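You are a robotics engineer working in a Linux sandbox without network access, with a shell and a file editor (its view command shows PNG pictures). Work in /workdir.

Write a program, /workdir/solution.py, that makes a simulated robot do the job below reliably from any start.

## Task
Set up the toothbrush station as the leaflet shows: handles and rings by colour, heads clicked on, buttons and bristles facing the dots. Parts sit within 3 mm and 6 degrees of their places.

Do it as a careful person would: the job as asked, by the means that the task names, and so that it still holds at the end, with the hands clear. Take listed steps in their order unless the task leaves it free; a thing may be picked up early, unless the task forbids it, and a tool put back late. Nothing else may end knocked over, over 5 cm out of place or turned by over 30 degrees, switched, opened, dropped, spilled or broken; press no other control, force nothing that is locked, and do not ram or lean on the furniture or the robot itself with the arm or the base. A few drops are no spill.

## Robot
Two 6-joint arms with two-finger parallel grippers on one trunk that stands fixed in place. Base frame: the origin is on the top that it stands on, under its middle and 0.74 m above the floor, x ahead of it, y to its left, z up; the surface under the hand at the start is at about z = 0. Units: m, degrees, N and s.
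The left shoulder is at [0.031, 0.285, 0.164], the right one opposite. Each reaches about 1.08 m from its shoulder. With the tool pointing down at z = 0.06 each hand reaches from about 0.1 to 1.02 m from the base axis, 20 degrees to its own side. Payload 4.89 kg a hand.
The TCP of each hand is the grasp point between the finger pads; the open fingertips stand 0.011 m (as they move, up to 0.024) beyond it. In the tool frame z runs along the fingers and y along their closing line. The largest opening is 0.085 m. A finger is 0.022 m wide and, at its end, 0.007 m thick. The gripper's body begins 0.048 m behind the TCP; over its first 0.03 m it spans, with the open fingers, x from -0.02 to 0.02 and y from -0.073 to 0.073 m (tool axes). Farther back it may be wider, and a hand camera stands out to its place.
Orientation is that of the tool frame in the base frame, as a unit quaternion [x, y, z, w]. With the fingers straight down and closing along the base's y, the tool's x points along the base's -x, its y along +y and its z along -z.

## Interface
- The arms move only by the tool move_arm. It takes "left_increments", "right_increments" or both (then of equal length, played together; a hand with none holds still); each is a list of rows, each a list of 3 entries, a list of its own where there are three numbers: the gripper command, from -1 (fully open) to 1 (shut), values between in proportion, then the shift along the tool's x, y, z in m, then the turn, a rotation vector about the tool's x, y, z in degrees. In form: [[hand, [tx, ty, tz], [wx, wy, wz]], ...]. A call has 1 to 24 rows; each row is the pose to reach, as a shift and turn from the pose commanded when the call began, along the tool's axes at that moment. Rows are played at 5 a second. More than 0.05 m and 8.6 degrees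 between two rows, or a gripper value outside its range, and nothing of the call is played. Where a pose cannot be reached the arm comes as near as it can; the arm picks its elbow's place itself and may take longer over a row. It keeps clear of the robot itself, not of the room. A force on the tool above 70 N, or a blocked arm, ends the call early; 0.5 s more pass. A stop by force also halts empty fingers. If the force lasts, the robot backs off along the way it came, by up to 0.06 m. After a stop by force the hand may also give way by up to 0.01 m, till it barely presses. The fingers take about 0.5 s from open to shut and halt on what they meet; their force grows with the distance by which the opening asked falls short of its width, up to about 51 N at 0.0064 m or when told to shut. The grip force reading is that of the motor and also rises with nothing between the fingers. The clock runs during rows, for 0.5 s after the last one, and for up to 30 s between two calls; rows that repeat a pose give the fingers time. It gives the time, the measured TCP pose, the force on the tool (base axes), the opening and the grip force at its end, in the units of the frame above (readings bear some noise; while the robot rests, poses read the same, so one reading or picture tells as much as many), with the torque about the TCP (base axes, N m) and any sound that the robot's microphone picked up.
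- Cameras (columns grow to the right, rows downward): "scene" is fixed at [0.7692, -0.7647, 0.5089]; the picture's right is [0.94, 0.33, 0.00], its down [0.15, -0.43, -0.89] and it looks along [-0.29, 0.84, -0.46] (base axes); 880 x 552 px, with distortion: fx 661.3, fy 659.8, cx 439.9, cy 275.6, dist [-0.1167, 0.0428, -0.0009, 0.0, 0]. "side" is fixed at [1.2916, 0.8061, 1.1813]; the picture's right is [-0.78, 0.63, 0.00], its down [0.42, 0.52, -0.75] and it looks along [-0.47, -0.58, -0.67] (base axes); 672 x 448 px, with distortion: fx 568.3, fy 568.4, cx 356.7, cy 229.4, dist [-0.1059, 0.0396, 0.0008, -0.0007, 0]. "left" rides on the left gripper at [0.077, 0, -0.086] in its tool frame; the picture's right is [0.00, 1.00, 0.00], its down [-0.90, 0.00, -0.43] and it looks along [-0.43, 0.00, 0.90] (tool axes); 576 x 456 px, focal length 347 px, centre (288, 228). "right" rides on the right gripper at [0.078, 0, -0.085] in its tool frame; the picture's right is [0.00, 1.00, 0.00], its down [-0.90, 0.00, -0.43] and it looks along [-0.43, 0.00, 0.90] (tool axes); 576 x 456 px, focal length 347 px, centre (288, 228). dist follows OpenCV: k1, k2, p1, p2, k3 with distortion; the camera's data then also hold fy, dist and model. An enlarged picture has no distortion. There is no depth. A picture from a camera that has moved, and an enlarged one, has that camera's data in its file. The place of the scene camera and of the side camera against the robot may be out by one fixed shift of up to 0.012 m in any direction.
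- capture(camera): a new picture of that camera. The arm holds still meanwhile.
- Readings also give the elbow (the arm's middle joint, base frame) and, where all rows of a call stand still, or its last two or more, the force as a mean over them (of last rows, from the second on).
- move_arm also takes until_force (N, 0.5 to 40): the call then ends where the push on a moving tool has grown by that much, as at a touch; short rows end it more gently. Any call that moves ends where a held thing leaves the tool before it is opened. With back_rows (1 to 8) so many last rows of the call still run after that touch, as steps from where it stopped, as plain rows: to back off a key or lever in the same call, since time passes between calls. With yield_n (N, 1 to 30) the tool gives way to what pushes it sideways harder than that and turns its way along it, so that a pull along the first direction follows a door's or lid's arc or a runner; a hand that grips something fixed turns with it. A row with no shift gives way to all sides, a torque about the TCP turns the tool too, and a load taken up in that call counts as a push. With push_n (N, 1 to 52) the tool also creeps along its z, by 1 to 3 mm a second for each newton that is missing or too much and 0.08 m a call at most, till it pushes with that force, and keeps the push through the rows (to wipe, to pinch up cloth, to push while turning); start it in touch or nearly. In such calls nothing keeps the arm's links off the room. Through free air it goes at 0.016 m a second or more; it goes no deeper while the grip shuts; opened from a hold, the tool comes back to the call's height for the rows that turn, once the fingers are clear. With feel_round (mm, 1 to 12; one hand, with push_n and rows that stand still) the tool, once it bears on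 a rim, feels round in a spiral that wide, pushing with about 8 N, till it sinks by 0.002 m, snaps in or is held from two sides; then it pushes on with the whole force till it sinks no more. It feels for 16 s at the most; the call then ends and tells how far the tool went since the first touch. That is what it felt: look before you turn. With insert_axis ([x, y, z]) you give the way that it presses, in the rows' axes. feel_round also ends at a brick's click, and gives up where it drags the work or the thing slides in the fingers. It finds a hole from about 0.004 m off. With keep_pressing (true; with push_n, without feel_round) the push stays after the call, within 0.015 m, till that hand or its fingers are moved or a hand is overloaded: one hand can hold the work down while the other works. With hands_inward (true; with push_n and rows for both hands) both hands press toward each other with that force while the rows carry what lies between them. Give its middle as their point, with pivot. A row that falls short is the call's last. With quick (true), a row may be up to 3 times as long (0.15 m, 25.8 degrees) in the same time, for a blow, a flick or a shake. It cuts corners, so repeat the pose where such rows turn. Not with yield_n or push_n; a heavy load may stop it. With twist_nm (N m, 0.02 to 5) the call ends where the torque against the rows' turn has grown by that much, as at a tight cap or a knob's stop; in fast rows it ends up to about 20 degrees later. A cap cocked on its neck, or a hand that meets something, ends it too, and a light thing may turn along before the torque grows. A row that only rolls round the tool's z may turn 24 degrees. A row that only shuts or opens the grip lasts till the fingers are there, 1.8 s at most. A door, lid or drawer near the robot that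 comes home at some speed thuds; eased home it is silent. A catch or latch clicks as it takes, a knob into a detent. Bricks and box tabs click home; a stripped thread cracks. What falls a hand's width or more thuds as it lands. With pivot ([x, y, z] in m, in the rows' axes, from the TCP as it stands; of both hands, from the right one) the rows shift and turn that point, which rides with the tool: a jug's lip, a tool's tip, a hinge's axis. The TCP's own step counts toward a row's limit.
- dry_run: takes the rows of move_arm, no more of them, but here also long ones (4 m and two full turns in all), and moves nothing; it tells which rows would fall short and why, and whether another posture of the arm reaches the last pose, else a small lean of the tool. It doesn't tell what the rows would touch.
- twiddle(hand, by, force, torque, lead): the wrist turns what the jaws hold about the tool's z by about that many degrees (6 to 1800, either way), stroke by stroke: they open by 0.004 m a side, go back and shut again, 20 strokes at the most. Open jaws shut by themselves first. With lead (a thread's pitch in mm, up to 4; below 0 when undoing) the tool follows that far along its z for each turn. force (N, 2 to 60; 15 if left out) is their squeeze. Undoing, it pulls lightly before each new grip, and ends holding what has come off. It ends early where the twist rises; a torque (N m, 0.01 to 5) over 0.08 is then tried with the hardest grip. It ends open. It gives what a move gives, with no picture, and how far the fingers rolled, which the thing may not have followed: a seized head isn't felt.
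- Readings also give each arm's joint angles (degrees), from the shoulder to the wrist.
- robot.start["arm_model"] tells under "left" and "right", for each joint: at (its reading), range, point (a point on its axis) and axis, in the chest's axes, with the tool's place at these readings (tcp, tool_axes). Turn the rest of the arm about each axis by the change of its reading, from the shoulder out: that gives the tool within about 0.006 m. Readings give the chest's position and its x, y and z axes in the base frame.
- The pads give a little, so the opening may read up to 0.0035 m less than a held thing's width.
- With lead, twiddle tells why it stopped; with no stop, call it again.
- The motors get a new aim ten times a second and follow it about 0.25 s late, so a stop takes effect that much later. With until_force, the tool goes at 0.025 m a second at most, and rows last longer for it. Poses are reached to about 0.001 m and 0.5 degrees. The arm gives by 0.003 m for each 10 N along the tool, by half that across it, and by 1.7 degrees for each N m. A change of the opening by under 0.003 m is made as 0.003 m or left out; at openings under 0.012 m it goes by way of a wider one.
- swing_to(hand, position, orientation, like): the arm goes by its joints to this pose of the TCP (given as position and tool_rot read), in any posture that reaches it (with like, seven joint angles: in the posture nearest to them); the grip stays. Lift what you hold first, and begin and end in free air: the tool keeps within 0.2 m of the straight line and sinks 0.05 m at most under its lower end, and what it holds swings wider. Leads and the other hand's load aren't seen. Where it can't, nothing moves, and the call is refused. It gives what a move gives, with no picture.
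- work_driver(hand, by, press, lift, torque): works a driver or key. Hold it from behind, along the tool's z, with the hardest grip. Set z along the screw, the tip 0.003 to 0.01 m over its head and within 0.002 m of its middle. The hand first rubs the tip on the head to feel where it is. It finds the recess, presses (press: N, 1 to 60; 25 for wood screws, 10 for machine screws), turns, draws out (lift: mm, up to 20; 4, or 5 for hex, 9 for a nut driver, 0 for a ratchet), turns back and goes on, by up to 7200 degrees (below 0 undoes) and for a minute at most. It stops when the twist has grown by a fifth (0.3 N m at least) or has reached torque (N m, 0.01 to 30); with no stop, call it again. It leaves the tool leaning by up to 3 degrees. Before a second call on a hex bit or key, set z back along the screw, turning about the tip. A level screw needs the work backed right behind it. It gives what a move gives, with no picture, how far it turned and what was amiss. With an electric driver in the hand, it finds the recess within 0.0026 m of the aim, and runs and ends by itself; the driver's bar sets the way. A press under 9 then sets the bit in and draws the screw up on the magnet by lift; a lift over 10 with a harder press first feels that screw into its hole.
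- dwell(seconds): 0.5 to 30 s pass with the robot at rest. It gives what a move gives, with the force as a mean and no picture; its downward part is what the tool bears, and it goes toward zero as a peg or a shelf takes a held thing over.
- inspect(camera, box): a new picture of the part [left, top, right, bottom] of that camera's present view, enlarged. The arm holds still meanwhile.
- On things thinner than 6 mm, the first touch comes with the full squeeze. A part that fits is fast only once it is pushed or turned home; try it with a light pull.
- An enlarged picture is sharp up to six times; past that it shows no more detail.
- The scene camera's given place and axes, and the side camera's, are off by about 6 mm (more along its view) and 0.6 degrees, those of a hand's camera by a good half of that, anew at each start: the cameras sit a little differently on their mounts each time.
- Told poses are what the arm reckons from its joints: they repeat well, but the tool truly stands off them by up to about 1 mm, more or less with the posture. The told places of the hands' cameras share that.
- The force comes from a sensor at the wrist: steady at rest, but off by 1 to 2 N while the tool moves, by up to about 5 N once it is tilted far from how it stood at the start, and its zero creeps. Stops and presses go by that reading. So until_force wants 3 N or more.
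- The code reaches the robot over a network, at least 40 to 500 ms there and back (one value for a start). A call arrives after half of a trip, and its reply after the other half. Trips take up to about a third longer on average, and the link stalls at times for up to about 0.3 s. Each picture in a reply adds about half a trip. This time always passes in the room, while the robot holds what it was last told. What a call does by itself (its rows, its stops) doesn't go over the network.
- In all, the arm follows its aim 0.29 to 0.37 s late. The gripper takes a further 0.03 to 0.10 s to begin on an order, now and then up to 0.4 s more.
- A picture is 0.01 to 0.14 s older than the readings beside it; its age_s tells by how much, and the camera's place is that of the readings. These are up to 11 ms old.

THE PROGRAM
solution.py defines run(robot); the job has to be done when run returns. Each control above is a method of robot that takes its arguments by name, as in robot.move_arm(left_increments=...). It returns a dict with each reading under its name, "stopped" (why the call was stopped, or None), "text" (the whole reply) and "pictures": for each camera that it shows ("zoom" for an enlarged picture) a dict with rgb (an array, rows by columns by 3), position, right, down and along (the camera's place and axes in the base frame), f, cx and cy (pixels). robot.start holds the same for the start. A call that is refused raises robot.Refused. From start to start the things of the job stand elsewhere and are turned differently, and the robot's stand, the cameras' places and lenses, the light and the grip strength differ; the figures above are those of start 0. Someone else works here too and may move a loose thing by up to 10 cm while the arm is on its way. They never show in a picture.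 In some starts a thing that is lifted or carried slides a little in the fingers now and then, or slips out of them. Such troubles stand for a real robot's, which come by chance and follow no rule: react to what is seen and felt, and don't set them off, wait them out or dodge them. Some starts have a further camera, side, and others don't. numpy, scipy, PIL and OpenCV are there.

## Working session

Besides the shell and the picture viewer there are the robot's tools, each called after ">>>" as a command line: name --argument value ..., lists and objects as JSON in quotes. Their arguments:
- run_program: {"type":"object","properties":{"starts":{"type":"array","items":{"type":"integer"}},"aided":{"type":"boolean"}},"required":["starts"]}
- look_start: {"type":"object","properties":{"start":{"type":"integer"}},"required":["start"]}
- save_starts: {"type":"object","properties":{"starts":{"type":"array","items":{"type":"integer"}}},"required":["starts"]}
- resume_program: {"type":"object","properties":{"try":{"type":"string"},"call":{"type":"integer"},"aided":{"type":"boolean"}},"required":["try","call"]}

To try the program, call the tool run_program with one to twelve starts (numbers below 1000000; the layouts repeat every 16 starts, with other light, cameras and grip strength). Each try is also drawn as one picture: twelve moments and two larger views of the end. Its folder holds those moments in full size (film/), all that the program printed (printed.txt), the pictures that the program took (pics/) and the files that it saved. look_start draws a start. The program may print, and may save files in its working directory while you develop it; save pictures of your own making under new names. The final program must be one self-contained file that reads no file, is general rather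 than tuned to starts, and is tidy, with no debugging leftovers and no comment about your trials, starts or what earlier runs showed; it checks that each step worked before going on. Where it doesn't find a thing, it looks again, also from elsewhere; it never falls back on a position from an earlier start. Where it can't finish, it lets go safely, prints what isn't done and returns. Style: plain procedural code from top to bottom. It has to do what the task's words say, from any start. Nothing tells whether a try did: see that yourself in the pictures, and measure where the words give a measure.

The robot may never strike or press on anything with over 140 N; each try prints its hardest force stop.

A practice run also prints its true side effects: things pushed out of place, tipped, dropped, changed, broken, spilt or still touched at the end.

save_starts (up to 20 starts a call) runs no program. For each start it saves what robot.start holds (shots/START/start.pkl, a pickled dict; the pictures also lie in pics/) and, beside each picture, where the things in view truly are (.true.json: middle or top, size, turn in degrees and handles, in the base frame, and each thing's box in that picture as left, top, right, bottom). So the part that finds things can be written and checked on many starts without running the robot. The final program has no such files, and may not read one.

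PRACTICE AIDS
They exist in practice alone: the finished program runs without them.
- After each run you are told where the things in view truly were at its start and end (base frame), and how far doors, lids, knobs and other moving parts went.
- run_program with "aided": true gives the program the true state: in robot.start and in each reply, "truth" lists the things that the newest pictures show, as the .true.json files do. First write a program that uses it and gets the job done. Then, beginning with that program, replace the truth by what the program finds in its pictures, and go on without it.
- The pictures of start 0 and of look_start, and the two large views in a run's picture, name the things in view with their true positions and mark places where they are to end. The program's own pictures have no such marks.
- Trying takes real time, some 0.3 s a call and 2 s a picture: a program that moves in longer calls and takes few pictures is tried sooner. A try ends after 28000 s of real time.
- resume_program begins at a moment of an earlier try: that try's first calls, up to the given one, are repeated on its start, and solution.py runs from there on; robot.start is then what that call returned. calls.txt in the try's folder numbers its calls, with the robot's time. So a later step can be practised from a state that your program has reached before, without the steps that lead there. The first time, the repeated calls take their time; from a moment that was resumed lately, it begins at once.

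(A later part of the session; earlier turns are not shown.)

```bash
cd /workdir; ls -la . src; cat src/a_head.py
```

```text
.:
total 1660
drwxr-xr-x  8 agent agent    4096 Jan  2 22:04 .
drwxr-xr-x 22 root  root     4096 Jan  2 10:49 ..
drwxr-xr-x  2 agent agent    4096 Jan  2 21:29 __pycache__
-rw-r--r--  1 agent agent    1397 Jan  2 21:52 an.py
-rw-r--r--  1 agent agent     108 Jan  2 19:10 build.sh
-rw-r--r--  1 agent agent    3536 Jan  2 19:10 debug.py
-rw-r--r--  1 agent agent     176 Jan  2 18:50 delta0.npy
-rw-r--r--  1 agent agent    1375 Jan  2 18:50 dev.py
-rw-r--r--  1 agent agent    1543 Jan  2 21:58 gm.py
-rw-r--r--  1 agent agent    3372 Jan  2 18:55 lib.py
-rw-r--r--  1 agent agent 1147313 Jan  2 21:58 m1.png
-rw-r--r--  1 agent agent  358128 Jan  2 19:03 m2.png
-rw-r--r--  1 agent agent   34544 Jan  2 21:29 main.py
-rw-r--r--  1 agent agent   34215 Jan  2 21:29 main_v1.py
-rw-r--r--  1 agent agent     630 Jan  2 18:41 mont.py
-rw-r--r--  1 agent agent     765 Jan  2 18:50 ov.py
drwxr-xr-x  2 agent agent    4096 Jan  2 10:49 pics
drwxr-xr-x 23 agent agent    4096 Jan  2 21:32 runs
-rw-r--r--  1 agent agent    2423 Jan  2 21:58 shape.py
drwxr-xr-x 18 agent agent    4096 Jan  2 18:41 shots
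-rw-r--r--  1 agent agent   38080 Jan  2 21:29 solution.py
drwxr-xr-x  2 agent agent    4096 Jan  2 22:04 src
drwxr-xr-x  3 agent agent    4096 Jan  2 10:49 start0

src:
total 56
drwxr-xr-x 2 agent agent  4096 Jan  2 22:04 .
drwxr-xr-x 8 agent agent  4096 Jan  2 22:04 ..
-rw-r--r-- 1 agent agent  7214 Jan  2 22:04 a_head.py
-rw-r--r-- 1 agent agent  8264 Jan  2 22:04 b_arm.py
-rw-r--r-- 1 agent agent 14099 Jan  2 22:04 c_pictures.py
-rw-r--r-- 1 agent agent  8272 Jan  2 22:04 d_stand.py
"""Set up the toothbrush station: handles into the stand, rings on, heads clicked on.

The right hand does the work and finds everything with its own camera. Poses are 4 x 4
matrices in the base frame. A part's own frame has its origin in the middle of its foot,
z along its axis and x toward its button or bristles. A step whose check fails raises
RuntimeError; the hand then lets go safely, looks over the board again and starts it anew.
"""
from itertools import product

import cv2
import numpy as np
from numpy.linalg import inv, norm
from scipy.optimize import least_squares, linear_sum_assignment
from scipy.spatial import ConvexHull, cKDTree
from scipy.spatial.transform import Rotation

# The kit, in metres.
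BOARD_Z = 0.008
PEG_Z = 0.014
DECK_Z = 0.024
RIM_Z = 0.042
BOARD_HALF = np.array([0.165, 0.34])
SOCKET_PITCH = 0.06
DOT_AHEAD = 0.0313
HEIGHT = {"handle": 0.151, "ring": 0.008, "head": 0.077}
RADIUS = {"handle": 0.013, "ring": 0.0095, "head": 0.0075}
SEAT_HEIGHT = {"handle": 0.0, "ring": 0.125, "head": 0.133}
HOLDER = {"handle": "cup", "ring": "peg", "head": "pin"}

# Hue, its tolerance and the least saturation of each colour.
COLOURS = {"teal": (172, 26, 0.25), "pink": (338, 22, 0.18),
           "yellow": (53, 16, 0.36), "purple": (275, 28, 0.22)}

# How each part is handled: the fingertips' height on it, the width gripped there, the opening
# on the way, and the side of the stand (degrees from its front) from which the camera watches.
TIPS_AT = {"handle": 0.0835, "ring": 0.0015, "head": 0.0535}
WIDTH = {"handle": 0.025, "ring": 0.0187, "head": 0.011}
OPENING = {"handle": 0.042, "ring": 0.034, "head": 0.03}
WATCH_FROM = {"handle": -90, "ring": -90, "head": 0}

# The robot.
FULL_OPENING = 0.085
PAD_HALF = 0.011
CRUISE_Z = 0.28

cell = {}


def require(condition, trouble):
    if not condition:
        raise RuntimeError(trouble)


# ---------------------------------------------------------------- geometry

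def frame(shift=(0, 0, 0), turn=(0, 0, 0)):
    pose = np.eye(4)
    pose[:3, :3] = Rotation.from_rotvec(turn, degrees=True).as_matrix()
    pose[:3, 3] = shift
    return pose


def upright(place, yaw=0.0):
    return frame(place, (0, 0, yaw))


def downward(place, yaw=0.0):
    return upright(place, yaw) @ frame(turn=(0, 180, 0))


def from_axes(place, x, z):
    """The pose with this z axis whose x axis comes nearest to the given one."""
    y = unit(np.cross(z, x))
    pose = np.eye(4)
    pose[:3] = np.column_stack([np.cross(y, z), y, z, place])
    return pose


def shifted(pose, shift):
    moved = pose.copy()
    moved[:3, 3] += shift
    return moved


def lifted(pose, rise):
    return shifted(pose, (0, 0, rise))


def raised(pose, z):
    return lifted(pose, z - pose[2, 3])


def spun(pose, angle):
    return pose @ frame(turn=(0, 0, angle))


def transform(pose, points):
    return np.asarray(points, float) @ pose[:3, :3].T + pose[:3, 3]


def turn_of(pose):
    return Rotation.from_matrix(pose[:3, :3]).as_rotvec(degrees=True)


def bearing_of(vector):
    return np.degrees(np.arctan2(vector[1], vector[0]))


def yaw_of(pose):
    return bearing_of(pose[:3, 0])


def tilt_of(pose):
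    return np.degrees(np.arccos(np.clip(pose[2, 2], -1, 1)))


def heading(angle):
    return np.array([np.cos(np.radians(angle)), np.sin(np.radians(angle)), 0.0])


def unit(vector):
    return vector / norm(vector)


def wrap(angle):
    return (angle + 180) % 360 - 180


def ramp(value, zero, one):
    return np.clip((value - zero) / (one - zero), 0, 1)


def lattice(xs, ys, z=0.0):
    """A grid of points at one height, with rows along y and columns along x."""
    return np.dstack([*np.meshgrid(xs, ys), np.full((len(ys), len(xs)), z)])


# ---------------------------------------------------------------- shapes

def lathe(*profile):
    """Points on a solid of revolution, from (radius, height) pairs in mm."""
    a = np.linspace(0, 2 * np.pi, 48, endpoint=False)
    return np.vstack([np.c_[r * np.cos(a), r * np.sin(a), np.full(48, z)] for r, z in profile]) / 1000


def block(xs, ys, zs, rounding=0.0):
    """Points on a box given by its spans in mm, with rounded edges."""
    corners = np.array(list(product(xs, ys, zs)), float)
    corners -= rounding * np.sign(corners - corners.mean(0))
    ball = lathe(*[(np.cos(a), np.sin(a)) for a in np.linspace(-np.pi / 2, np.pi / 2, 7)])[::4] * 1000
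    return np.unique((corners[:, None] + rounding * ball).reshape(-1, 3), axis=0) / 1000


def skin(pieces, spacing):
    """Points spread over the faces of convex pieces."""
    random, points = np.random.default_rng(0), list(pieces)
    for piece in pieces:
        faces = piece[ConvexHull(piece).simplices]
        areas = norm(np.cross(faces[:, 1] - faces[:, 0], faces[:, 2] - faces[:, 0]), axis=1) / 2
        chosen = random.choice(len(faces), int(1.5 * areas.sum() / spacing ** 2), p=areas / areas.sum())
        points.append(np.einsum("nk,nkd->nd", random.dirichlet((1, 1, 1), len(chosen)), faces[chosen]))
    return np.vstack(points)


BODY = lathe((12, 0), (13, 1), (13, 80), (10.5, 123.6), (9.1, 125))
COLLAR = lathe((5.5, 125), (5.5, 131.8), (4.3, 133))
COLLAR_TOP = COLLAR[48:]
SHAFT = lathe((2, 133), (2, 150), (1, 151))
BUTTON = transform(frame((0, 0, 0.075), (0, 90, 0)), lathe((5.5, 12.5), (5.5, 14.2)))
RING = lathe((9, 0), (9.5, 0.5), (9.5, 7.5), (9, 8))
RING_ON = RING + (0, 0, SEAT_HEIGHT["ring"])
FOOT = lathe((7.5, 0), (7.5, 20), (3.3, 42))
NECK = lathe((3.3, 42), (3.3, 55))
PLATE = block((-2.75, 2.75), (-5.75, 5.75), (55, 77), 2.2)
BRISTLES = block((2, 11.5), (-4.5, 4.5), (57, 75))
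BRUSH = lathe((13, 54), (13, 78))
SOCKETS = np.array([(0, (index - 1.5) * SOCKET_PITCH, 0) for index in range(4)])
DOTS = SOCKETS + (DOT_AHEAD, 0, 0)

# Each thing is a union of convex pieces. "ringed" is a handle with its ring on.
PIECES = {"handle": [BODY, COLLAR, SHAFT], "ringed": [BODY, RING_ON, SHAFT], "ring": [RING],
          "head": [FOOT, NECK, PLATE, BRISTLES],
          "stand": [block((-37, 43), (-125, 125), (-16, 0))]
          + [lathe((18, 0), (18, 18)) + place for place in SOCKETS]
          + [lathe((7.5, 0), (7.5, 0.1)) + place for place in DOTS],
          "cup": [lathe((18.5, 0), (18.5, 12))], "peg": [lathe((8, 0), (8, 6)), lathe((4, 6), (4, 12))],
          "pin": [lathe((1.5, 0), (1.5, 10))]}
SKIN = {kind: skin(pieces, 0.002) for kind, pieces in PIECES.items()}

# Room left round the board for what stands there: the leaflet behind it, lower things at its ends.
KEEP_OUT = skin([np.vstack([block((-400, -178), (-340, 340), (-8, -7)), block((-400, -330), (-340, 340), (271, 272))]),
                 block((-300, -50), (-500, -352), (-8, 82)), block((-300, -50), (400, 500), (-8, 32))], 0.008)


def solids_of(thing):
    return [transform(thing["pose"], piece) for piece in PIECES[thing["kind"]]]


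def middle_of(thing):
    return transform(thing["pose"], PIECES[thing["kind"]][0].mean(0))


def is_lying(pose):
    return tilt_of(pose) > 40


def on_board(points, beyond=0.0):
    local = transform(inv(cell["board"]), points)
    return np.all(np.abs(local[..., :2]) < BOARD_HALF + beyond, -1)


def forget(thing):
    cell["things"] = [other for other in cell["things"] if other is not thing]
```

```bash
cd /workdir; cat src/b_arm.py
```

```text
# ---------------------------------------------------------------- the arm and the room it needs

def arm_at(place, direction):
    """For a tool at this place and direction: the shoulder's swing, the wrist's middle and its second axis."""
    wrist = place - 0.242 * direction
    outward = wrist - cell["shoulder"]
    swing = bearing_of(outward) - np.degrees(np.arcsin(0.127 / max(norm(outward[:2]), 0.2)))
    return swing, wrist, unit(np.cross(direction, heading(swing + 90)))


def roll_of(pose):
    """The angle of the wrist's last joint."""
    ahead = arm_at(pose[:3, 3], pose[:3, 2])[2]
    return bearing_of(-ahead @ pose[:3, :3])


def rolled(place, direction, roll):
    return spun(from_axes(place, -arm_at(place, direction)[2], direction), -roll)


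def arm_joints(pose):
    """The wrist's middle, its two other joints and the elbow, or None where the arm can't take the pose."""
    swing, wrist, ahead = arm_at(pose[:3, 3], pose[:3, 2])
    second = wrist - 0.1 * ahead
    first = second - 0.127 * heading(swing + 90)
    outward = first - cell["shoulder"]
    reach = norm(outward)
    if swing < cell["least_swing"] or abs(roll_of(pose)) > 174 or tilt_of(pose) < 115 or not 0.22 < reach < 0.79:
        return None
    rise = np.arcsin(outward[2] / reach) + np.arccos((0.425 ** 2 + reach ** 2 - 0.392 ** 2) / (0.85 * reach))
    return wrist, second, first, cell["shoulder"] + 0.425 * (np.cos(rise) * heading(swing) + (0, 0, np.sin(rise)))


def tip_of(opening):
    """How far the fingertips stand beyond the TCP."""
    return np.sqrt(0.0575 ** 2 - (opening / 2 - 0.0055) ** 2) - 0.033


def beads(start, end, count, radius, xs=(0,)):
    return [(x + dx, y, z, radius) for x, y, z in np.linspace(start, end, count) for dx in xs]


def hand_balls(opening):
    """Balls (x, y, z, radius) that fill the gripper, its camera and the wrist's last link, in the tool frame."""
    half, tip = 500 * opening, 1000 * tip_of(opening)
    finger = np.array(beads((0, half, tip), (0, half + 7, tip), 3, 0, (-11, -6, 0, 6, 11))
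                      + beads((0, half + 3.5, tip - 3.5), (0, half + 3.5, tip - 34), 7, 3.8, (-7.5, 0, 7.5))
                      + beads((0, half + 8, tip - 22), (0, half + 25, tip - 51), 5, 6, (-7, 7))
                      + beads((0, half + 25, tip - 51), (0, 60, -80), 4, 9, (-6, 6))
                      + beads((0, half + 8, tip - 45), (0, 13, -77), 4, 5, (-14, 0, 14)))
    body = beads((0, 0, -108), (0, 0, -240), 5, 44) + [(80, 0, -96, 28), (-50, 0, -105, 28)]
    return np.vstack([finger, finger * (1, -1, 1, 1), body]) / 1000


def obstacles(part=None):
    """All that is known to be in the way, but for this part and what the hand holds."""
    points = [transform(thing["pose"], SKIN[thing["kind"]]) for thing in cell["things"]
              if thing is not part and thing is not cell["load"]]
    return cKDTree(np.vstack(points + [transform(cell["board"], KEEP_OUT)]), balanced_tree=False)


def is_free(tree, pose, balls, margin):
    """Whether the arm can take the pose with so much room round itself and these balls of the tool frame."""
    joints = arm_joints(pose)
    if joints is None:
        return False
    arm = np.array(beads(*joints[:2], 3, 0.052) + beads(*joints[1:3], 3, 0.052) + beads(*joints[2:], 7, 0.048))
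    places, radii = np.vstack([transform(pose, balls[:, :3]), arm[:, :3]]), np.r_[balls[:, 3], arm[:, 3]]
    if np.any(places[:, 2] - radii < BOARD_Z * on_board(places, 0.003) + np.where(radii > 0.02, 0.01, 0.0005)):
        return False
    return all(np.all(tree.query(places[group], distance_upper_bound=radii[group].max() + margin)[0]
                      >= radii[group] + margin) for group in (radii < 0.02, radii >= 0.02))


# ---------------------------------------------------------------- moving

def tool_pose(hand="right"):
    pose = np.eye(4)
    pose[:3, :3] = Rotation.from_quat(cell["reply"][hand + "_tool_rot"]).as_matrix()
    pose[:3, 3] = cell["reply"][hand + "_position"]
    return pose


def width():
    return cell["reply"]["right_width"]


def play(poses, **options):
    """One call of move_arm through the given poses; False if it was stopped or fell short."""
    grip = float(np.clip(1 - 2 * cell["opening"] / FULL_OPENING, -1, 1))
    steps = [inv(cell["aim"]) @ pose for pose in poses]
    rows = [[grip, step[:3, 3].tolist(), turn_of(step).tolist()] for step in steps]
    reply = cell["reply"] = cell["robot"].move_arm(right_increments=rows, **options)
    arrived = not reply["stopped"] and "out of reach" not in reply["text"]
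    cell["aim"] = poses[-1] if arrived else tool_pose()
    cell["snapped"] = cell["snapped"] or "snap" in reply["text"]
    part = cell["load"]
    if part:
        part["pose"] = tool_pose() @ cell["held"]
        if width() < 0.3 * RADIUS[part["kind"]]:
            cell["load"] = None
            forget(part)
            raise RuntimeError("it slipped out of the fingers")
    return arrived


def between(start, goal, share):
    """The pose so far along the straight way, with the wrist's last joint kept within its range."""
    place, direction = ((1 - share) * start[:3, column] + share * goal[:3, column] for column in (3, 2))
    return rolled(place, unit(direction), (1 - share) * roll_of(start) + share * roll_of(goal))


def path(start, goals, step):
    poses = []
    for goal in goals:
        marks = [between(start, goal, share) for share in np.linspace(0, 1, 9)]
        turning = 8 * max(norm(turn_of(inv(a) @ b)) for a, b in zip(marks, marks[1:]))
        count = int(max(norm(goal[:3, 3] - start[:3, 3]) / step, turning / 7.5) + 0.99)
        poses += [between(start, goal, k / count) for k in range(1, count + 1)]
        start = goal
    return poses


def move(*goals, step=0.04, **options):
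    """Go through the goals along straight lines; False if the arm was stopped on the way."""
    poses = path(cell["aim"], goals, step) + [goals[-1]]
    for first in range(0, len(poses), 24):
        if not play(poses[first:first + 24], **options):
            return False
    if abs(cell["reply"]["right_contact_force"][2]) < 3:
        error = inv(cell["aim"]) @ tool_pose()
        cell["aim"] = cell["aim"] @ frame(0.3 * error[:3, 3], 0.3 * turn_of(error))
    return True


def travel(goal):
    """Go up, across and down to the goal; what is held goes no higher than it has to."""
    start, part, tree = cell["aim"], cell["load"], obstacles()
    balls = hand_balls(max(width(), cell["opening"]))
    lowest, detours = max(start[2, 3], goal[2, 3]), [(0, 0)]
    if part:
        points = transform(cell["held"], SKIN[part["kind"]][::7])
        balls = np.vstack([balls, np.c_[points, np.full(len(points), 0.003)]])
        detours += [(x, y) for x, y in product((-0.1, -0.05, 0, 0.05, 0.1), repeat=2) if x or y]
    else:
        lowest = max(lowest, CRUISE_Z)
    routes = sorted(product(np.arange(0, 0.3, 0.02), detours), key=lambda route: 2 * route[0] + norm(route[1]))
    for rise, detour in routes:
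        ends = raised(start, lowest + rise), raised(goal, lowest + rise)
        via = shifted(between(*ends, 0.5), (*detour, 0))
        if part and not on_board(via[:3, 3], -0.05) and any(detour):
            continue
        if all(is_free(tree, pose, balls, 0.012) for pose in path(ends[0], [via, ends[1]], 0.015)[2:]):
            require(move(ends[0], via, ends[1], goal, step=0.02 if part else 0.04), "the arm was stopped on its way")
            return
    raise RuntimeError("there is no free way for the arm")


def settle(goal, within=0.0004):
    """Nudge the tool until it truly stands over the goal."""
    for _ in range(4):
        error = (goal[:3, 3] - tool_pose()[:3, 3]) * (1, 1, 0)
        if norm(error) < within:
            break
        play([shifted(cell["aim"], 0.7 * error)] * 2)


def set_opening(opening):
    cell["opening"] = opening
    play([cell["aim"]] * 2)


def park_left_hand():
    """Take the idle hand up and out to its own side."""
    start = tool_pose("left")
    way = np.array([0.42, 0.5, 0.42]) - start[:3, 3]
    rows = [[-1.0, ((way * (share, share, min(1, 3 * share))) @ start[:3, :3]).tolist(), [0, 0, 0]]
            for share in np.linspace(0, 1, 25)[1:]]
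    cell["reply"] = cell["robot"].move_arm(left_increments=rows)
```

```bash
cd /workdir; cat src/c_pictures.py; cat src/d_stand.py
```

```text
# ---------------------------------------------------------------- pictures

def camera_pose(picture):
    return from_axes(picture["position"], picture["right"], unit(np.array(picture["along"], float)))


def make_view(picture):
    tool = camera_pose(picture) @ inv(cell["told_mount"])
    return {"tool": tool, "camera": tool @ cell["mount"], "f": picture["f"], "rgb": picture["rgb"],
            "centre": np.array([picture["cx"], picture["cy"]]) - 0.5, "gain": cell["gain"],
            "opening": width(), "maps": {}}


def project(view, points):
    local = (np.asarray(points, float) - view["camera"][:3, 3]) @ view["camera"][:3, :3]
    return view["centre"] + view["f"] * local[..., :2] / np.maximum(local[..., 2:], 0.005)


def backproject(view, pixels, z):
    flat = (np.asarray(pixels, float) - view["centre"]) / view["f"]
    rays = np.concatenate([flat, np.ones(flat.shape[:-1] + (1,))], -1) @ view["camera"][:3, :3].T
    eye = view["camera"][:3, 3]
    return eye + rays * (z - eye[2]) / np.minimum(rays[..., 2:], -0.05)


def pixel_size(view, place):
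    return norm(place - view["camera"][:3, 3]) / view["f"]


def view_from(tool):
    """The lens and pose of the whole picture for a tool pose."""
    picture = cell["robot"].start["pictures"]["right"]
    return {"camera": tool @ cell["mount"], "f": picture["f"], "centre": np.array([picture["cx"], picture["cy"]]),
            "size": np.array(picture["rgb"].shape[1::-1], float)}


def look(points=None, margin=0.012):
    """A picture of the hand's camera, enlarged on the given points if there are any."""
    if points is not None:
        whole = view_from(tool_pose())
        pixels, pad = project(whole, points), margin / pixel_size(whole, np.mean(points, 0))
        low, high = pixels.min(0) - pad, pixels.max(0) + pad
        share = max(np.max((high - low) / whole["size"]), 1 / 6)
        if share < 0.9:
            corner = np.clip((low + high - share * whole["size"]) / 2, 0, (1 - share) * whole["size"])
            box = [int(value) for value in (*corner, *(corner + share * whole["size"]))]
            return make_view(cell["robot"].inspect(camera="right", box=box)["pictures"]["zoom"])
    return make_view(cell["robot"].capture(camera="right")["pictures"]["right"])


def stand_off(place, bearing, slant, height=CRUISE_Z):
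    """Put the camera where it sees the place from about this bearing, slant degrees off the vertical."""
    offset = cell["mount"][:3, 3]
    rise = height - offset[2] - place[2]
    tree, balls = obstacles(), hand_balls(max(width(), cell["opening"]))
    turns = (0, 15, -15, 30, -30, 50, -50)
    options = product(turns + (75, -75, 110, -110), (1, 0.5), (0, 10, 20, 30), turns)
    for aside, share, lean, turn in sorted(options, key=lambda o: 2 * abs(o[0]) - 80 * o[1] + o[2] + abs(o[3]) / 2):
        eye = place + rise * (np.tan(np.radians(share * slant)) * heading(bearing + aside) + (0, 0, 1))
        pose = frame(eye, (-lean, 0, 0)) @ downward((0, 0, 0), bearing + aside + 180 + turn) @ frame(-offset)
        view = view_from(pose)
        u, v = project(view, place) / view["size"]
        if 0.17 < u < 0.83 and 0.12 < v < 0.6 and is_free(tree, pose, balls, 0.02):
            return travel(pose)
    raise RuntimeError("the camera can't be brought there")


def sample(image, pixels, outside=0.0):
    pixels = np.asarray(pixels, np.float32)
    values = cv2.remap(image, pixels.reshape(len(pixels), -1, 2), None, cv2.INTER_LINEAR, borderValue=(outside,) * 3)
    return values.reshape(pixels.shape[:-1] + image.shape[2:])


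def image_of(view):
    if "image" not in view["maps"]:
        view["maps"]["image"] = cv2.GaussianBlur(view["rgb"].astype(np.float32), (0, 0), 0.8) * view["gain"] / 255
    return view["maps"]["image"]


def blueness_of(view):
    """How blue each pixel is, as a share of how blue the board is in this picture."""
    image = image_of(view)
    blueness = (image[..., 2] - image[..., 0]) / (image[..., 2] + image[..., 0] + 0.02)
    board = lattice(*[np.arange(-half, half, 0.008) for half in BOARD_HALF])
    values = sample(blueness, project(view, transform(cell["board"], board)))
    values = values[values > 0.4 * cell["blue"]]
    return blueness / (np.percentile(values, 35) if len(values) > 10 else cell["blue"])


def colour_map(view, colour):
    """How much each pixel looks like the colour, from 0 to 1."""
    if colour not in view["maps"]:
        hue, saturation, value = cv2.split(cv2.cvtColor(image_of(view), cv2.COLOR_RGB2HSV))
        if colour == "white":
            tinted = np.where(np.abs(wrap(hue - 220)) < 30, 0, ramp(saturation, 0.22, 0.36))
            likeness = ramp(blueness_of(view), 0.75, 0.25) * (1 - tinted) * ramp(value, 0.12, 0.22)
        elif colour == "blue":
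            likeness = ramp(np.abs(wrap(hue - 220)), 25, 15) * ramp(blueness_of(view), 0.4, 0.7)
        else:
            middle, spread, least = COLOURS[colour]
            likeness = (ramp(np.abs(wrap(hue - middle)), spread + 5, spread - 5)
                        * ramp(saturation, least - 0.06, least + 0.06) * ramp(value, 0.04, 0.08))
        view["maps"][colour] = likeness.astype(np.float32)
    return view["maps"][colour]


def paint(view, solids, grow=0):
    """The pixels that convex solids, given by points in the base frame, cover."""
    mask = np.zeros(view["rgb"].shape[:2], np.uint8)
    for solid in solids:
        hull = cv2.convexHull(np.clip(project(view, solid), -5000, 5000).astype(np.float32))
        cv2.fillConvexPoly(mask, np.round(hull * 16).astype(np.int32), 1, shift=4)
    return cv2.dilate(mask, np.ones((2 * grow + 1,) * 2, np.uint8)) if grow else mask


def fingers(view):
    half, tip = 500 * view["opening"], 1000 * tip_of(view["opening"]) + 1
    pieces = [block((-12, 12), (half - 0.5, half + 9), (tip - 40, tip)),
              block((-15, 15), (half + 6, half + 30), (-50, tip - 20))]
    return [transform(view["tool"], piece * (1, side, 1)) for piece in pieces for side in (1, -1)]


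def blind(view, part):
    """The pixels that can tell nothing about a part: something hides it there, or has its colour."""
    eye, white, solids = view["camera"][:3, 3], part["colour"] == "white", []
    low = solids_of(part)[0][:, 2].min() < RIM_Z - 0.003
    for thing in cell["things"]:
        if thing is part or thing["kind"] == "pin":
            continue
        if thing["kind"] in ("stand", "cup", "peg") and not white:
            solids += solids_of(thing)[thing["kind"] == "stand":] * int(low and thing["kind"] != "peg")
        elif white or thing["colour"] == part["colour"] or norm(middle_of(thing) - eye) < norm(middle_of(part) - eye):
            solids += solids_of(thing)
    mask = paint(view, solids, 2) | paint(view, fingers(view))
    if white:
        board = block(*[(-half, half) for half in 1000 * BOARD_HALF - 4], (0, 0))
        mask |= 1 - paint(view, [transform(cell["board"], board)])
    return mask


# ---------------------------------------------------------------- fitting shapes to pictures

def layers_of(view, kind, colour, pose):
    """What shows of a part, colour by colour: its pieces, their likeness and the pixels to leave out."""
    def covered(*pieces):
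        return paint(view, [transform(pose, piece) for piece in pieces], 1)

    likeness = colour_map(view, colour)
    if kind == "button":
        return [([BUTTON], pale_map(view, colour, pose), 1 - covered(BODY, BUTTON))]
    if kind == "handle":
        return [([BODY], likeness, covered(COLLAR, SHAFT)), ([COLLAR], 1 - likeness, covered(SHAFT) | (1 - covered(BODY)))]
    if kind == "ringed":
        return [([BODY, RING_ON], likeness, covered(SHAFT)), ([COLLAR_TOP], 1 - likeness, covered(SHAFT))]
    if kind == "head" and is_lying(pose):
        return [([FOOT, NECK], likeness, covered(BRUSH))]
    return [(PIECES[kind], likeness, 0)]


def pale_map(view, colour, pose):
    """How pale each pixel is against the body of the handle at this pose."""
    saturation = cv2.cvtColor(image_of(view), cv2.COLOR_RGB2HSV)[..., 1]
    body = (paint(view, [transform(pose, BODY)]) > 0) & (colour_map(view, colour) > 0.5)
    usual = np.median(saturation[body]) if body.any() else 0.5
    return ramp(saturation, 0.7 * usual, 0.35 * usual).astype(np.float32)


def outline(view, pieces, pose, hidden):
    """Points along the silhouette of a shape, in its own frame, and their outward normals."""
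    points, normals = [], []
    for piece in pieces:
        pixels = project(view, transform(pose, piece))
        first = cv2.convexHull(pixels.astype(np.float32), returnPoints=False).ravel()
        second = np.roll(first, -1)
        sides = pixels[second] - pixels[first]
        lengths = norm(sides, axis=1) + 1e-9
        ends = np.cumsum(lengths)
        along = np.arange(0, ends[-1], max(2.0, ends[-1] / 250))
        k = np.searchsorted(ends, along)
        share = 1 - (ends[k] - along) / lengths[k]
        points.append(piece[first[k]] + share[:, None] * (piece[second[k]] - piece[first[k]]))
        normals.append(sides[k, ::-1] * (1, -1) / lengths[k, None])
    points, normals = np.vstack(points), np.vstack(normals)
    pixels = project(view, transform(pose, points))
    own = paint(view, [transform(pose, piece) for piece in pieces])
    free = (sample(own, pixels + 2.5 * normals, 1) == 0) & (sample(hidden, pixels, 1) == 0)
    return points[free], normals[free]


def find_edges(view, likeness, pixels, normals, reach):
    """For each outline point, how far along its normal the picture's edge lies, and how clear it is."""
    steps = np.arange(-reach - 6, reach + 7)
    lines = pixels[:, None] + steps[:, None] * normals[:, None]
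    total = np.cumsum(sample(likeness, lines), 1)
    k = np.arange(6, len(steps) - 6)
    drop = (total[:, k - 1] - total[:, k - 5] - total[:, k + 4] + total[:, k]) / 4
    drop *= sample(np.ones_like(likeness), lines[:, k + 4]) > 0.99
    best = np.argmax(drop * (1 - 0.4 * (steps[k] / reach) ** 2), 1)
    rows = np.arange(len(pixels))
    colours = sample(image_of(view), lines)
    change = np.pad(norm(colours[:, 2:] - colours[:, :-2], axis=2), ((0, 0), (1, 1)))
    near = k[best][:, None] + np.arange(-2, 3)
    peak = near[rows, np.argmax(change[rows[:, None], near], 1)]
    before, at, after = (change[rows, peak + i] for i in (-1, 0, 1))
    fine = np.clip(0.5 * (after - before) / np.maximum(2 * at - before - after, 1e-6), -0.5, 0.5)
    return steps[peak] + fine, drop[rows, best]


def fit(views, part, pose, slack, reach=0.004, pivot=0.0, kind=None):
    """Refine a part's pose on its edges, searching so far from its outline.

    slack is how far it may shift (mm) and turn (degrees) in its own frame, about the point at
    height pivot on its axis. Returns the pose and the share of the outline that lies on an edge.
    """
    slack, x, centre = np.asarray(slack, float), np.zeros(6), np.array([0, 0, pivot])
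    masks = [blind(view, part) for view in views]

    def placed(values):
        return pose @ frame(centre + values[:3] * slack[:3] / 1000, values[3:] * slack[3:]) @ frame(-centre)

    def misses(values):
        at = placed(values)
        return np.concatenate([np.sum((project(view, transform(at, points)) - edges) * normals, 1) / grain
                               for view, points, normals, edges, grain in matches])

    for span in (reach, reach, reach / 2, 0.0015, 0.001, 0.001):
        now, matches, count = placed(x), [], 0
        for view, mask in zip(views, masks):
            scale = pixel_size(view, middle_of(dict(part, pose=now)))
            for pieces, likeness, hidden in layers_of(view, kind or part["kind"], part["colour"], now):
                points, normals = outline(view, pieces, now, mask | hidden)
                if len(points) > 0:
                    pixels = project(view, transform(now, points))
                    offsets, clarity = find_edges(view, likeness, pixels, normals, max(3, int(span / scale)))
                    edges, good = pixels + offsets[:, None] * normals, clarity > 0.25
                    count += len(points)
                    matches.append((view, points[good], normals[good], edges[good], max(0.5, 0.00012 / scale)))
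        if sum(len(match[1]) for match in matches) < 12:
            return pose, 0.0
        for _ in range(5):
            miss = misses(x)
            slopes = np.column_stack([(misses(x + 1e-3 * e) - miss) / 1e-3 if free else 0 * miss
                                      for e, free in zip(np.eye(6), slack)])
            weights = 0.1 / (1 + (miss / max(1.0, 1.5 * np.median(np.abs(miss)))) ** 2 / 2) ** 2
            x -= np.linalg.solve(slopes.T @ (weights[:, None] * slopes) + np.eye(6), slopes.T @ (weights * miss) + x)
    return placed(x), float(np.sum(np.abs(misses(x)) < 2.5) / count)


def overlap(views, masks, part, pose):
    """How well a part at this pose fills the patches of its colour and no more, up to 1."""
    pieces = PIECES[part["kind"]][:4 if part["kind"] == "head" else 1]
    solids = [transform(pose, piece) for piece in pieces]
    scores, shares = [], []
    for view, mask in zip(views, masks):
        low, high = (extreme(project(view, np.vstack(solids)), 0) for extreme in (np.min, np.max))
        band = max(2, int(0.003 / pixel_size(view, solids[0].mean(0))))
        if np.any(high < 0) or np.any(low > mask.shape[::-1]):
            continue
        box = tuple(slice(max(0, int(low[k]) - band), int(high[k]) + band + 2) for k in (1, 0))
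        inside, seen, likeness = paint(view, solids)[box], 1 - mask[box], colour_map(view, part["colour"])[box]
        if not np.any(inside & seen):
            continue
        around = cv2.dilate(inside, np.ones((2 * band + 1,) * 2, np.uint8)) - inside
        area = sum(cv2.contourArea(cv2.convexHull(project(view, solid).astype(np.float32))) for solid in solids)
        shares.append(min(1.0, np.sum(inside & seen) / area))
        scores.append(cv2.mean(likeness, inside & seen)[0] - cv2.mean(likeness, around & seen)[0])
    return float(np.average(scores, weights=shares) * ramp(max(shares), 0.15, 0.5)) if scores else 0.0


# ---------------------------------------------------------------- the stand, the board and the camera's mount

def chroma_of(patch):
    tint = patch / (patch.sum(2, keepdims=True) + 0.05)
    return tint, norm(tint - tint.mean(2, keepdims=True), axis=2).astype(np.float32)


def dot_contrast(chroma, spacing):
    """How much more colourful a dot-sized disc is than the band round it, on a map seen from above."""
    cells = np.arange(-0.011, 0.0111, spacing)
    radius = norm(lattice(cells, cells), axis=2)
    disc, rim = radius < 0.0055, (radius > 0.008) & (radius < 0.0105)
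    return cv2.filter2D(chroma, -1, disc / disc.sum() - rim / rim.sum())


def read_dot(view, place, reach):
    """The pixel and colour of the dot within reach of the place, or None."""
    grid = lattice(*[np.arange(-72, 73) * 0.00025] * 2)
    radius = norm(grid, axis=2)
    for search in (reach, 0.002):
        patch = sample(image_of(view), project(view, place + grid), np.nan)
        if np.isnan(patch[radius < 0.009]).any():
            return None
        tint, chroma = chroma_of(np.nan_to_num(patch))
        best = np.unravel_index(np.argmax(np.where(radius <= search, dot_contrast(chroma, 0.00025), -1)), radius.shape)
        place = place + grid[best]
    disc, rim, gap = radius < 0.0055, (radius > 0.008) & (radius < 0.0105), (radius > 0.0078) & (radius < 0.0085)
    inner, outer = np.median(tint[disc], 0), np.median(tint[rim], 0)
    if norm(inner - outer) < 0.012:
        return None
    share = ramp((tint - outer) @ (inner - outer) / norm(inner - outer) ** 2, 0.3, 0.7) * (radius < 0.0085)
    if share[disc].mean() < 0.85 or share[gap].mean() > 0.25:
        return None
    middle = place - grid[best] + np.sum(grid * share[..., None], (0, 1)) / share.sum()
    return project(view, middle), inner / outer


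def stand_from_dots(views, stand, reach):
    """The stand's pose from the dots near where they are expected, or None if under two show."""
    found = [(index, backproject(view, dot[0], DECK_Z)) for view in views
             for index, place in enumerate(transform(stand, DOTS)) if (dot := read_dot(view, place, reach))]
    if len({index for index, _ in found}) < 2:
        return None

    def misses(x):
        places = transform(upright((x[0], x[1], DECK_Z), x[2]), DOTS)
        return np.concatenate([places[index] - seen for index, seen in found])

    best = least_squares(misses, [*stand[:2, 3], yaw_of(stand)], loss="soft_l1", f_scale=0.0003, x_scale=[1, 1, 500])
    return upright((*best.x[:2], DECK_Z), best.x[2]) if np.median(np.abs(best.fun)) < 0.002 else None


def spot_stand(view):
    """The stand shows as four coloured dots in a row along the edge of a bright slab; None if it doesn't."""
    grid = lattice(np.arange(0.25, 0.85, 0.001), np.arange(-0.55, 0.45, 0.001), DECK_Z)
    top = sample(image_of(view), project(view, grid))
    brightness = cv2.blur(top.min(2), (15, 15))
    dots = dot_contrast(chroma_of(top)[1], 0.001) * cv2.erode(top.max(2), np.ones((19, 19), np.uint8))
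    peaks = np.argwhere((dots == cv2.dilate(dots, np.ones((15, 15), np.uint8))) & (dots > 0.004))
    peaks = sorted(peaks, key=lambda peak: -dots[tuple(peak)])[:25]
    guesses = [upright(grid[tuple(peak)], yaw) @ frame(-dot) for peak, dot, yaw in product(peaks, DOTS[::3], range(0, 360, 2))]
    if not guesses:
        return None
    probes = np.vstack([DOTS, SOCKETS + (-0.026, 0.015, 0), SOCKETS + (0.088, 0.015, 0)])
    cells = (np.array([transform(guess, probes) for guess in guesses]) - grid[0, 0])[..., :2] * 1000
    light = sample(brightness, cells[:, 4:])
    scores = np.sort(sample(cv2.dilate(dots, np.ones((3, 3), np.uint8)), cells[:, :4]), 1) @ (1, 3, 0.2, 0.2)
    best = np.argmax(scores * (np.median(light[:, :4], 1) > 1.2 * np.median(light[:, 4:], 1)))
    return stand_from_dots([view], guesses[best], 0.006)


def set_stand(pose):
    """Note the stand's pose; if it has moved, what is fitted on it has gone along."""
    stand = cell["stand"]
    if norm(transform(pose, DOTS) - transform(stand["pose"], DOTS), axis=1).max() > 0.002:
        for thing in cell["things"]:
            if "seat" in thing:
                thing["pose"] = pose @ inv(stand["pose"]) @ thing["pose"]
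    stand["pose"] = pose


def find_stand():
    for x, y, yaw in ((0.47, -0.08, 0), (0.5, -0.2, 20), (0.5, 0.06, -20), (0.53, -0.12, 90), (0.55, -0.05, 160)):
        require(move(raised(cell["aim"], 0.35), downward((x, y, 0.35), yaw)), "the arm was stopped on its way")
        pose = spot_stand(look())
        if pose is not None:
            return set_stand(pose)
    raise RuntimeError("the stand can't be found")


def find_board(views):
    """Slide a rectangle of the board's size to where it covers the most blue."""
    spacing, stand = 0.002, cell["stand"]["pose"]
    grid = lattice(np.arange(-0.35, 0.3, spacing), np.arange(-0.5, 0.5, spacing), BOARD_Z - DECK_Z)
    pixels = [project(view, transform(stand, grid)) for view in views]
    votes = sum(sample(colour_map(view, "blue") - 0.5, at) * (1 - sample(paint(view, fingers(view)), at))
                for view, at in zip(views, pixels))
    cover = cv2.blur(np.clip(votes, -0.5, 0.5), tuple(int(cells) for cells in 2 * BOARD_HALF / spacing),
                     borderType=cv2.BORDER_CONSTANT)
    cell["board"] = stand @ frame(grid[np.unravel_index(np.argmax(cover), cover.shape)])


def calibrate(turned):
    """Find the camera's true mount, its white balance and the dots' colours from views round the stand."""
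    find_stand()
    stand = cell["stand"]["pose"]
    cell["board"] = stand @ frame((-0.03, 0, BOARD_Z - DECK_Z))
    views, sightings = [], []
    for turn, slant, height in ((-90, 12, 0.28), (-45, 22, 0.25), (0, 8, 0.22), (0, 20, 0.32),
                                (45, 12, 0.25), (90, 22, 0.28), (170, 18, 0.25)):
        stand_off(stand[:3, 3], yaw_of(stand) + 180 + turn + turned, slant, height)
        view = look(transform(stand, DOTS), 0.03)
        views.append(view)
        seen = stand_from_dots([view], stand, 0.016)
        if seen is not None:
            sightings += [(view, index, *dot) for index, place in enumerate(transform(seen, DOTS))
                          if (dot := read_dot(view, place, 0.004))]
    tints = [[tint for _, i, _, tint in sightings if i == index] for index in range(4)]
    require(len(sightings) >= 12 and all(tints), "the dots on the stand can't be made out")

    def mount(x):
        return cell["told_mount"] @ frame(x[:3] / 1000, x[3:6] / 10)

    def pose(x):
        return upright((x[6] / 1000, x[7] / 1000, DECK_Z), x[8] / 5)

    def misses(x):
        places = transform(pose(x), DOTS)
        return np.concatenate([(project(dict(view, camera=view["tool"] @ mount(x)), places[index]) - pixel)
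                               * 350 / view["f"] for view, index, pixel, _ in sightings] + [x[:6] * 0.02])

    start = np.r_[np.zeros(6), stand[:2, 3] * 1000, yaw_of(stand) * 5]
    best = least_squares(misses, least_squares(misses, start).x, loss="soft_l1", f_scale=0.2)
    require(np.percentile(np.abs(best.fun), 85) < 0.6, "the views of the stand don't agree")
    cell["mount"], cell["stand"]["pose"] = mount(best.x), pose(best.x)

    def colours_at(xs, z):
        points = transform(pose(best.x), lattice(xs, (-0.115, -0.06, 0, 0.06, 0.115), z).reshape(-1, 3))
        values = np.vstack([sample(image_of(view), project(dict(view, camera=view["tool"] @ cell["mount"]), points))
                            / view["gain"] for view in views])
        return values[(values.max(1) < 0.97) & (values.min(1) > 0.02)]

    whites = colours_at((-0.028, 0.024), 0)
    whites = whites[whites.min(1) > 0.35]
    if len(whites) > 3:
        cell["gain"] = np.clip(np.median(whites.mean(1, keepdims=True) / whites, 0), 0.85, 1.15).astype(np.float32)
    red, _, blue = (colours_at((-0.06, 0.065), BOARD_Z - DECK_Z) * cell["gain"]).T
    if len(red) > 3:
        cell["blue"] = max(0.08, np.median((blue - red) / (blue + red + 0.02)))

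    hues = cv2.cvtColor(np.float32([[np.mean(tint, 0) for tint in tints]]), cv2.COLOR_RGB2HSV)[0, :, 0]
    order = linear_sum_assignment([[abs(wrap(hue - c[0])) for c in COLOURS.values()] for hue in hues])[1]
    cell["colours"] = [list(COLOURS)[k] for k in order]
```

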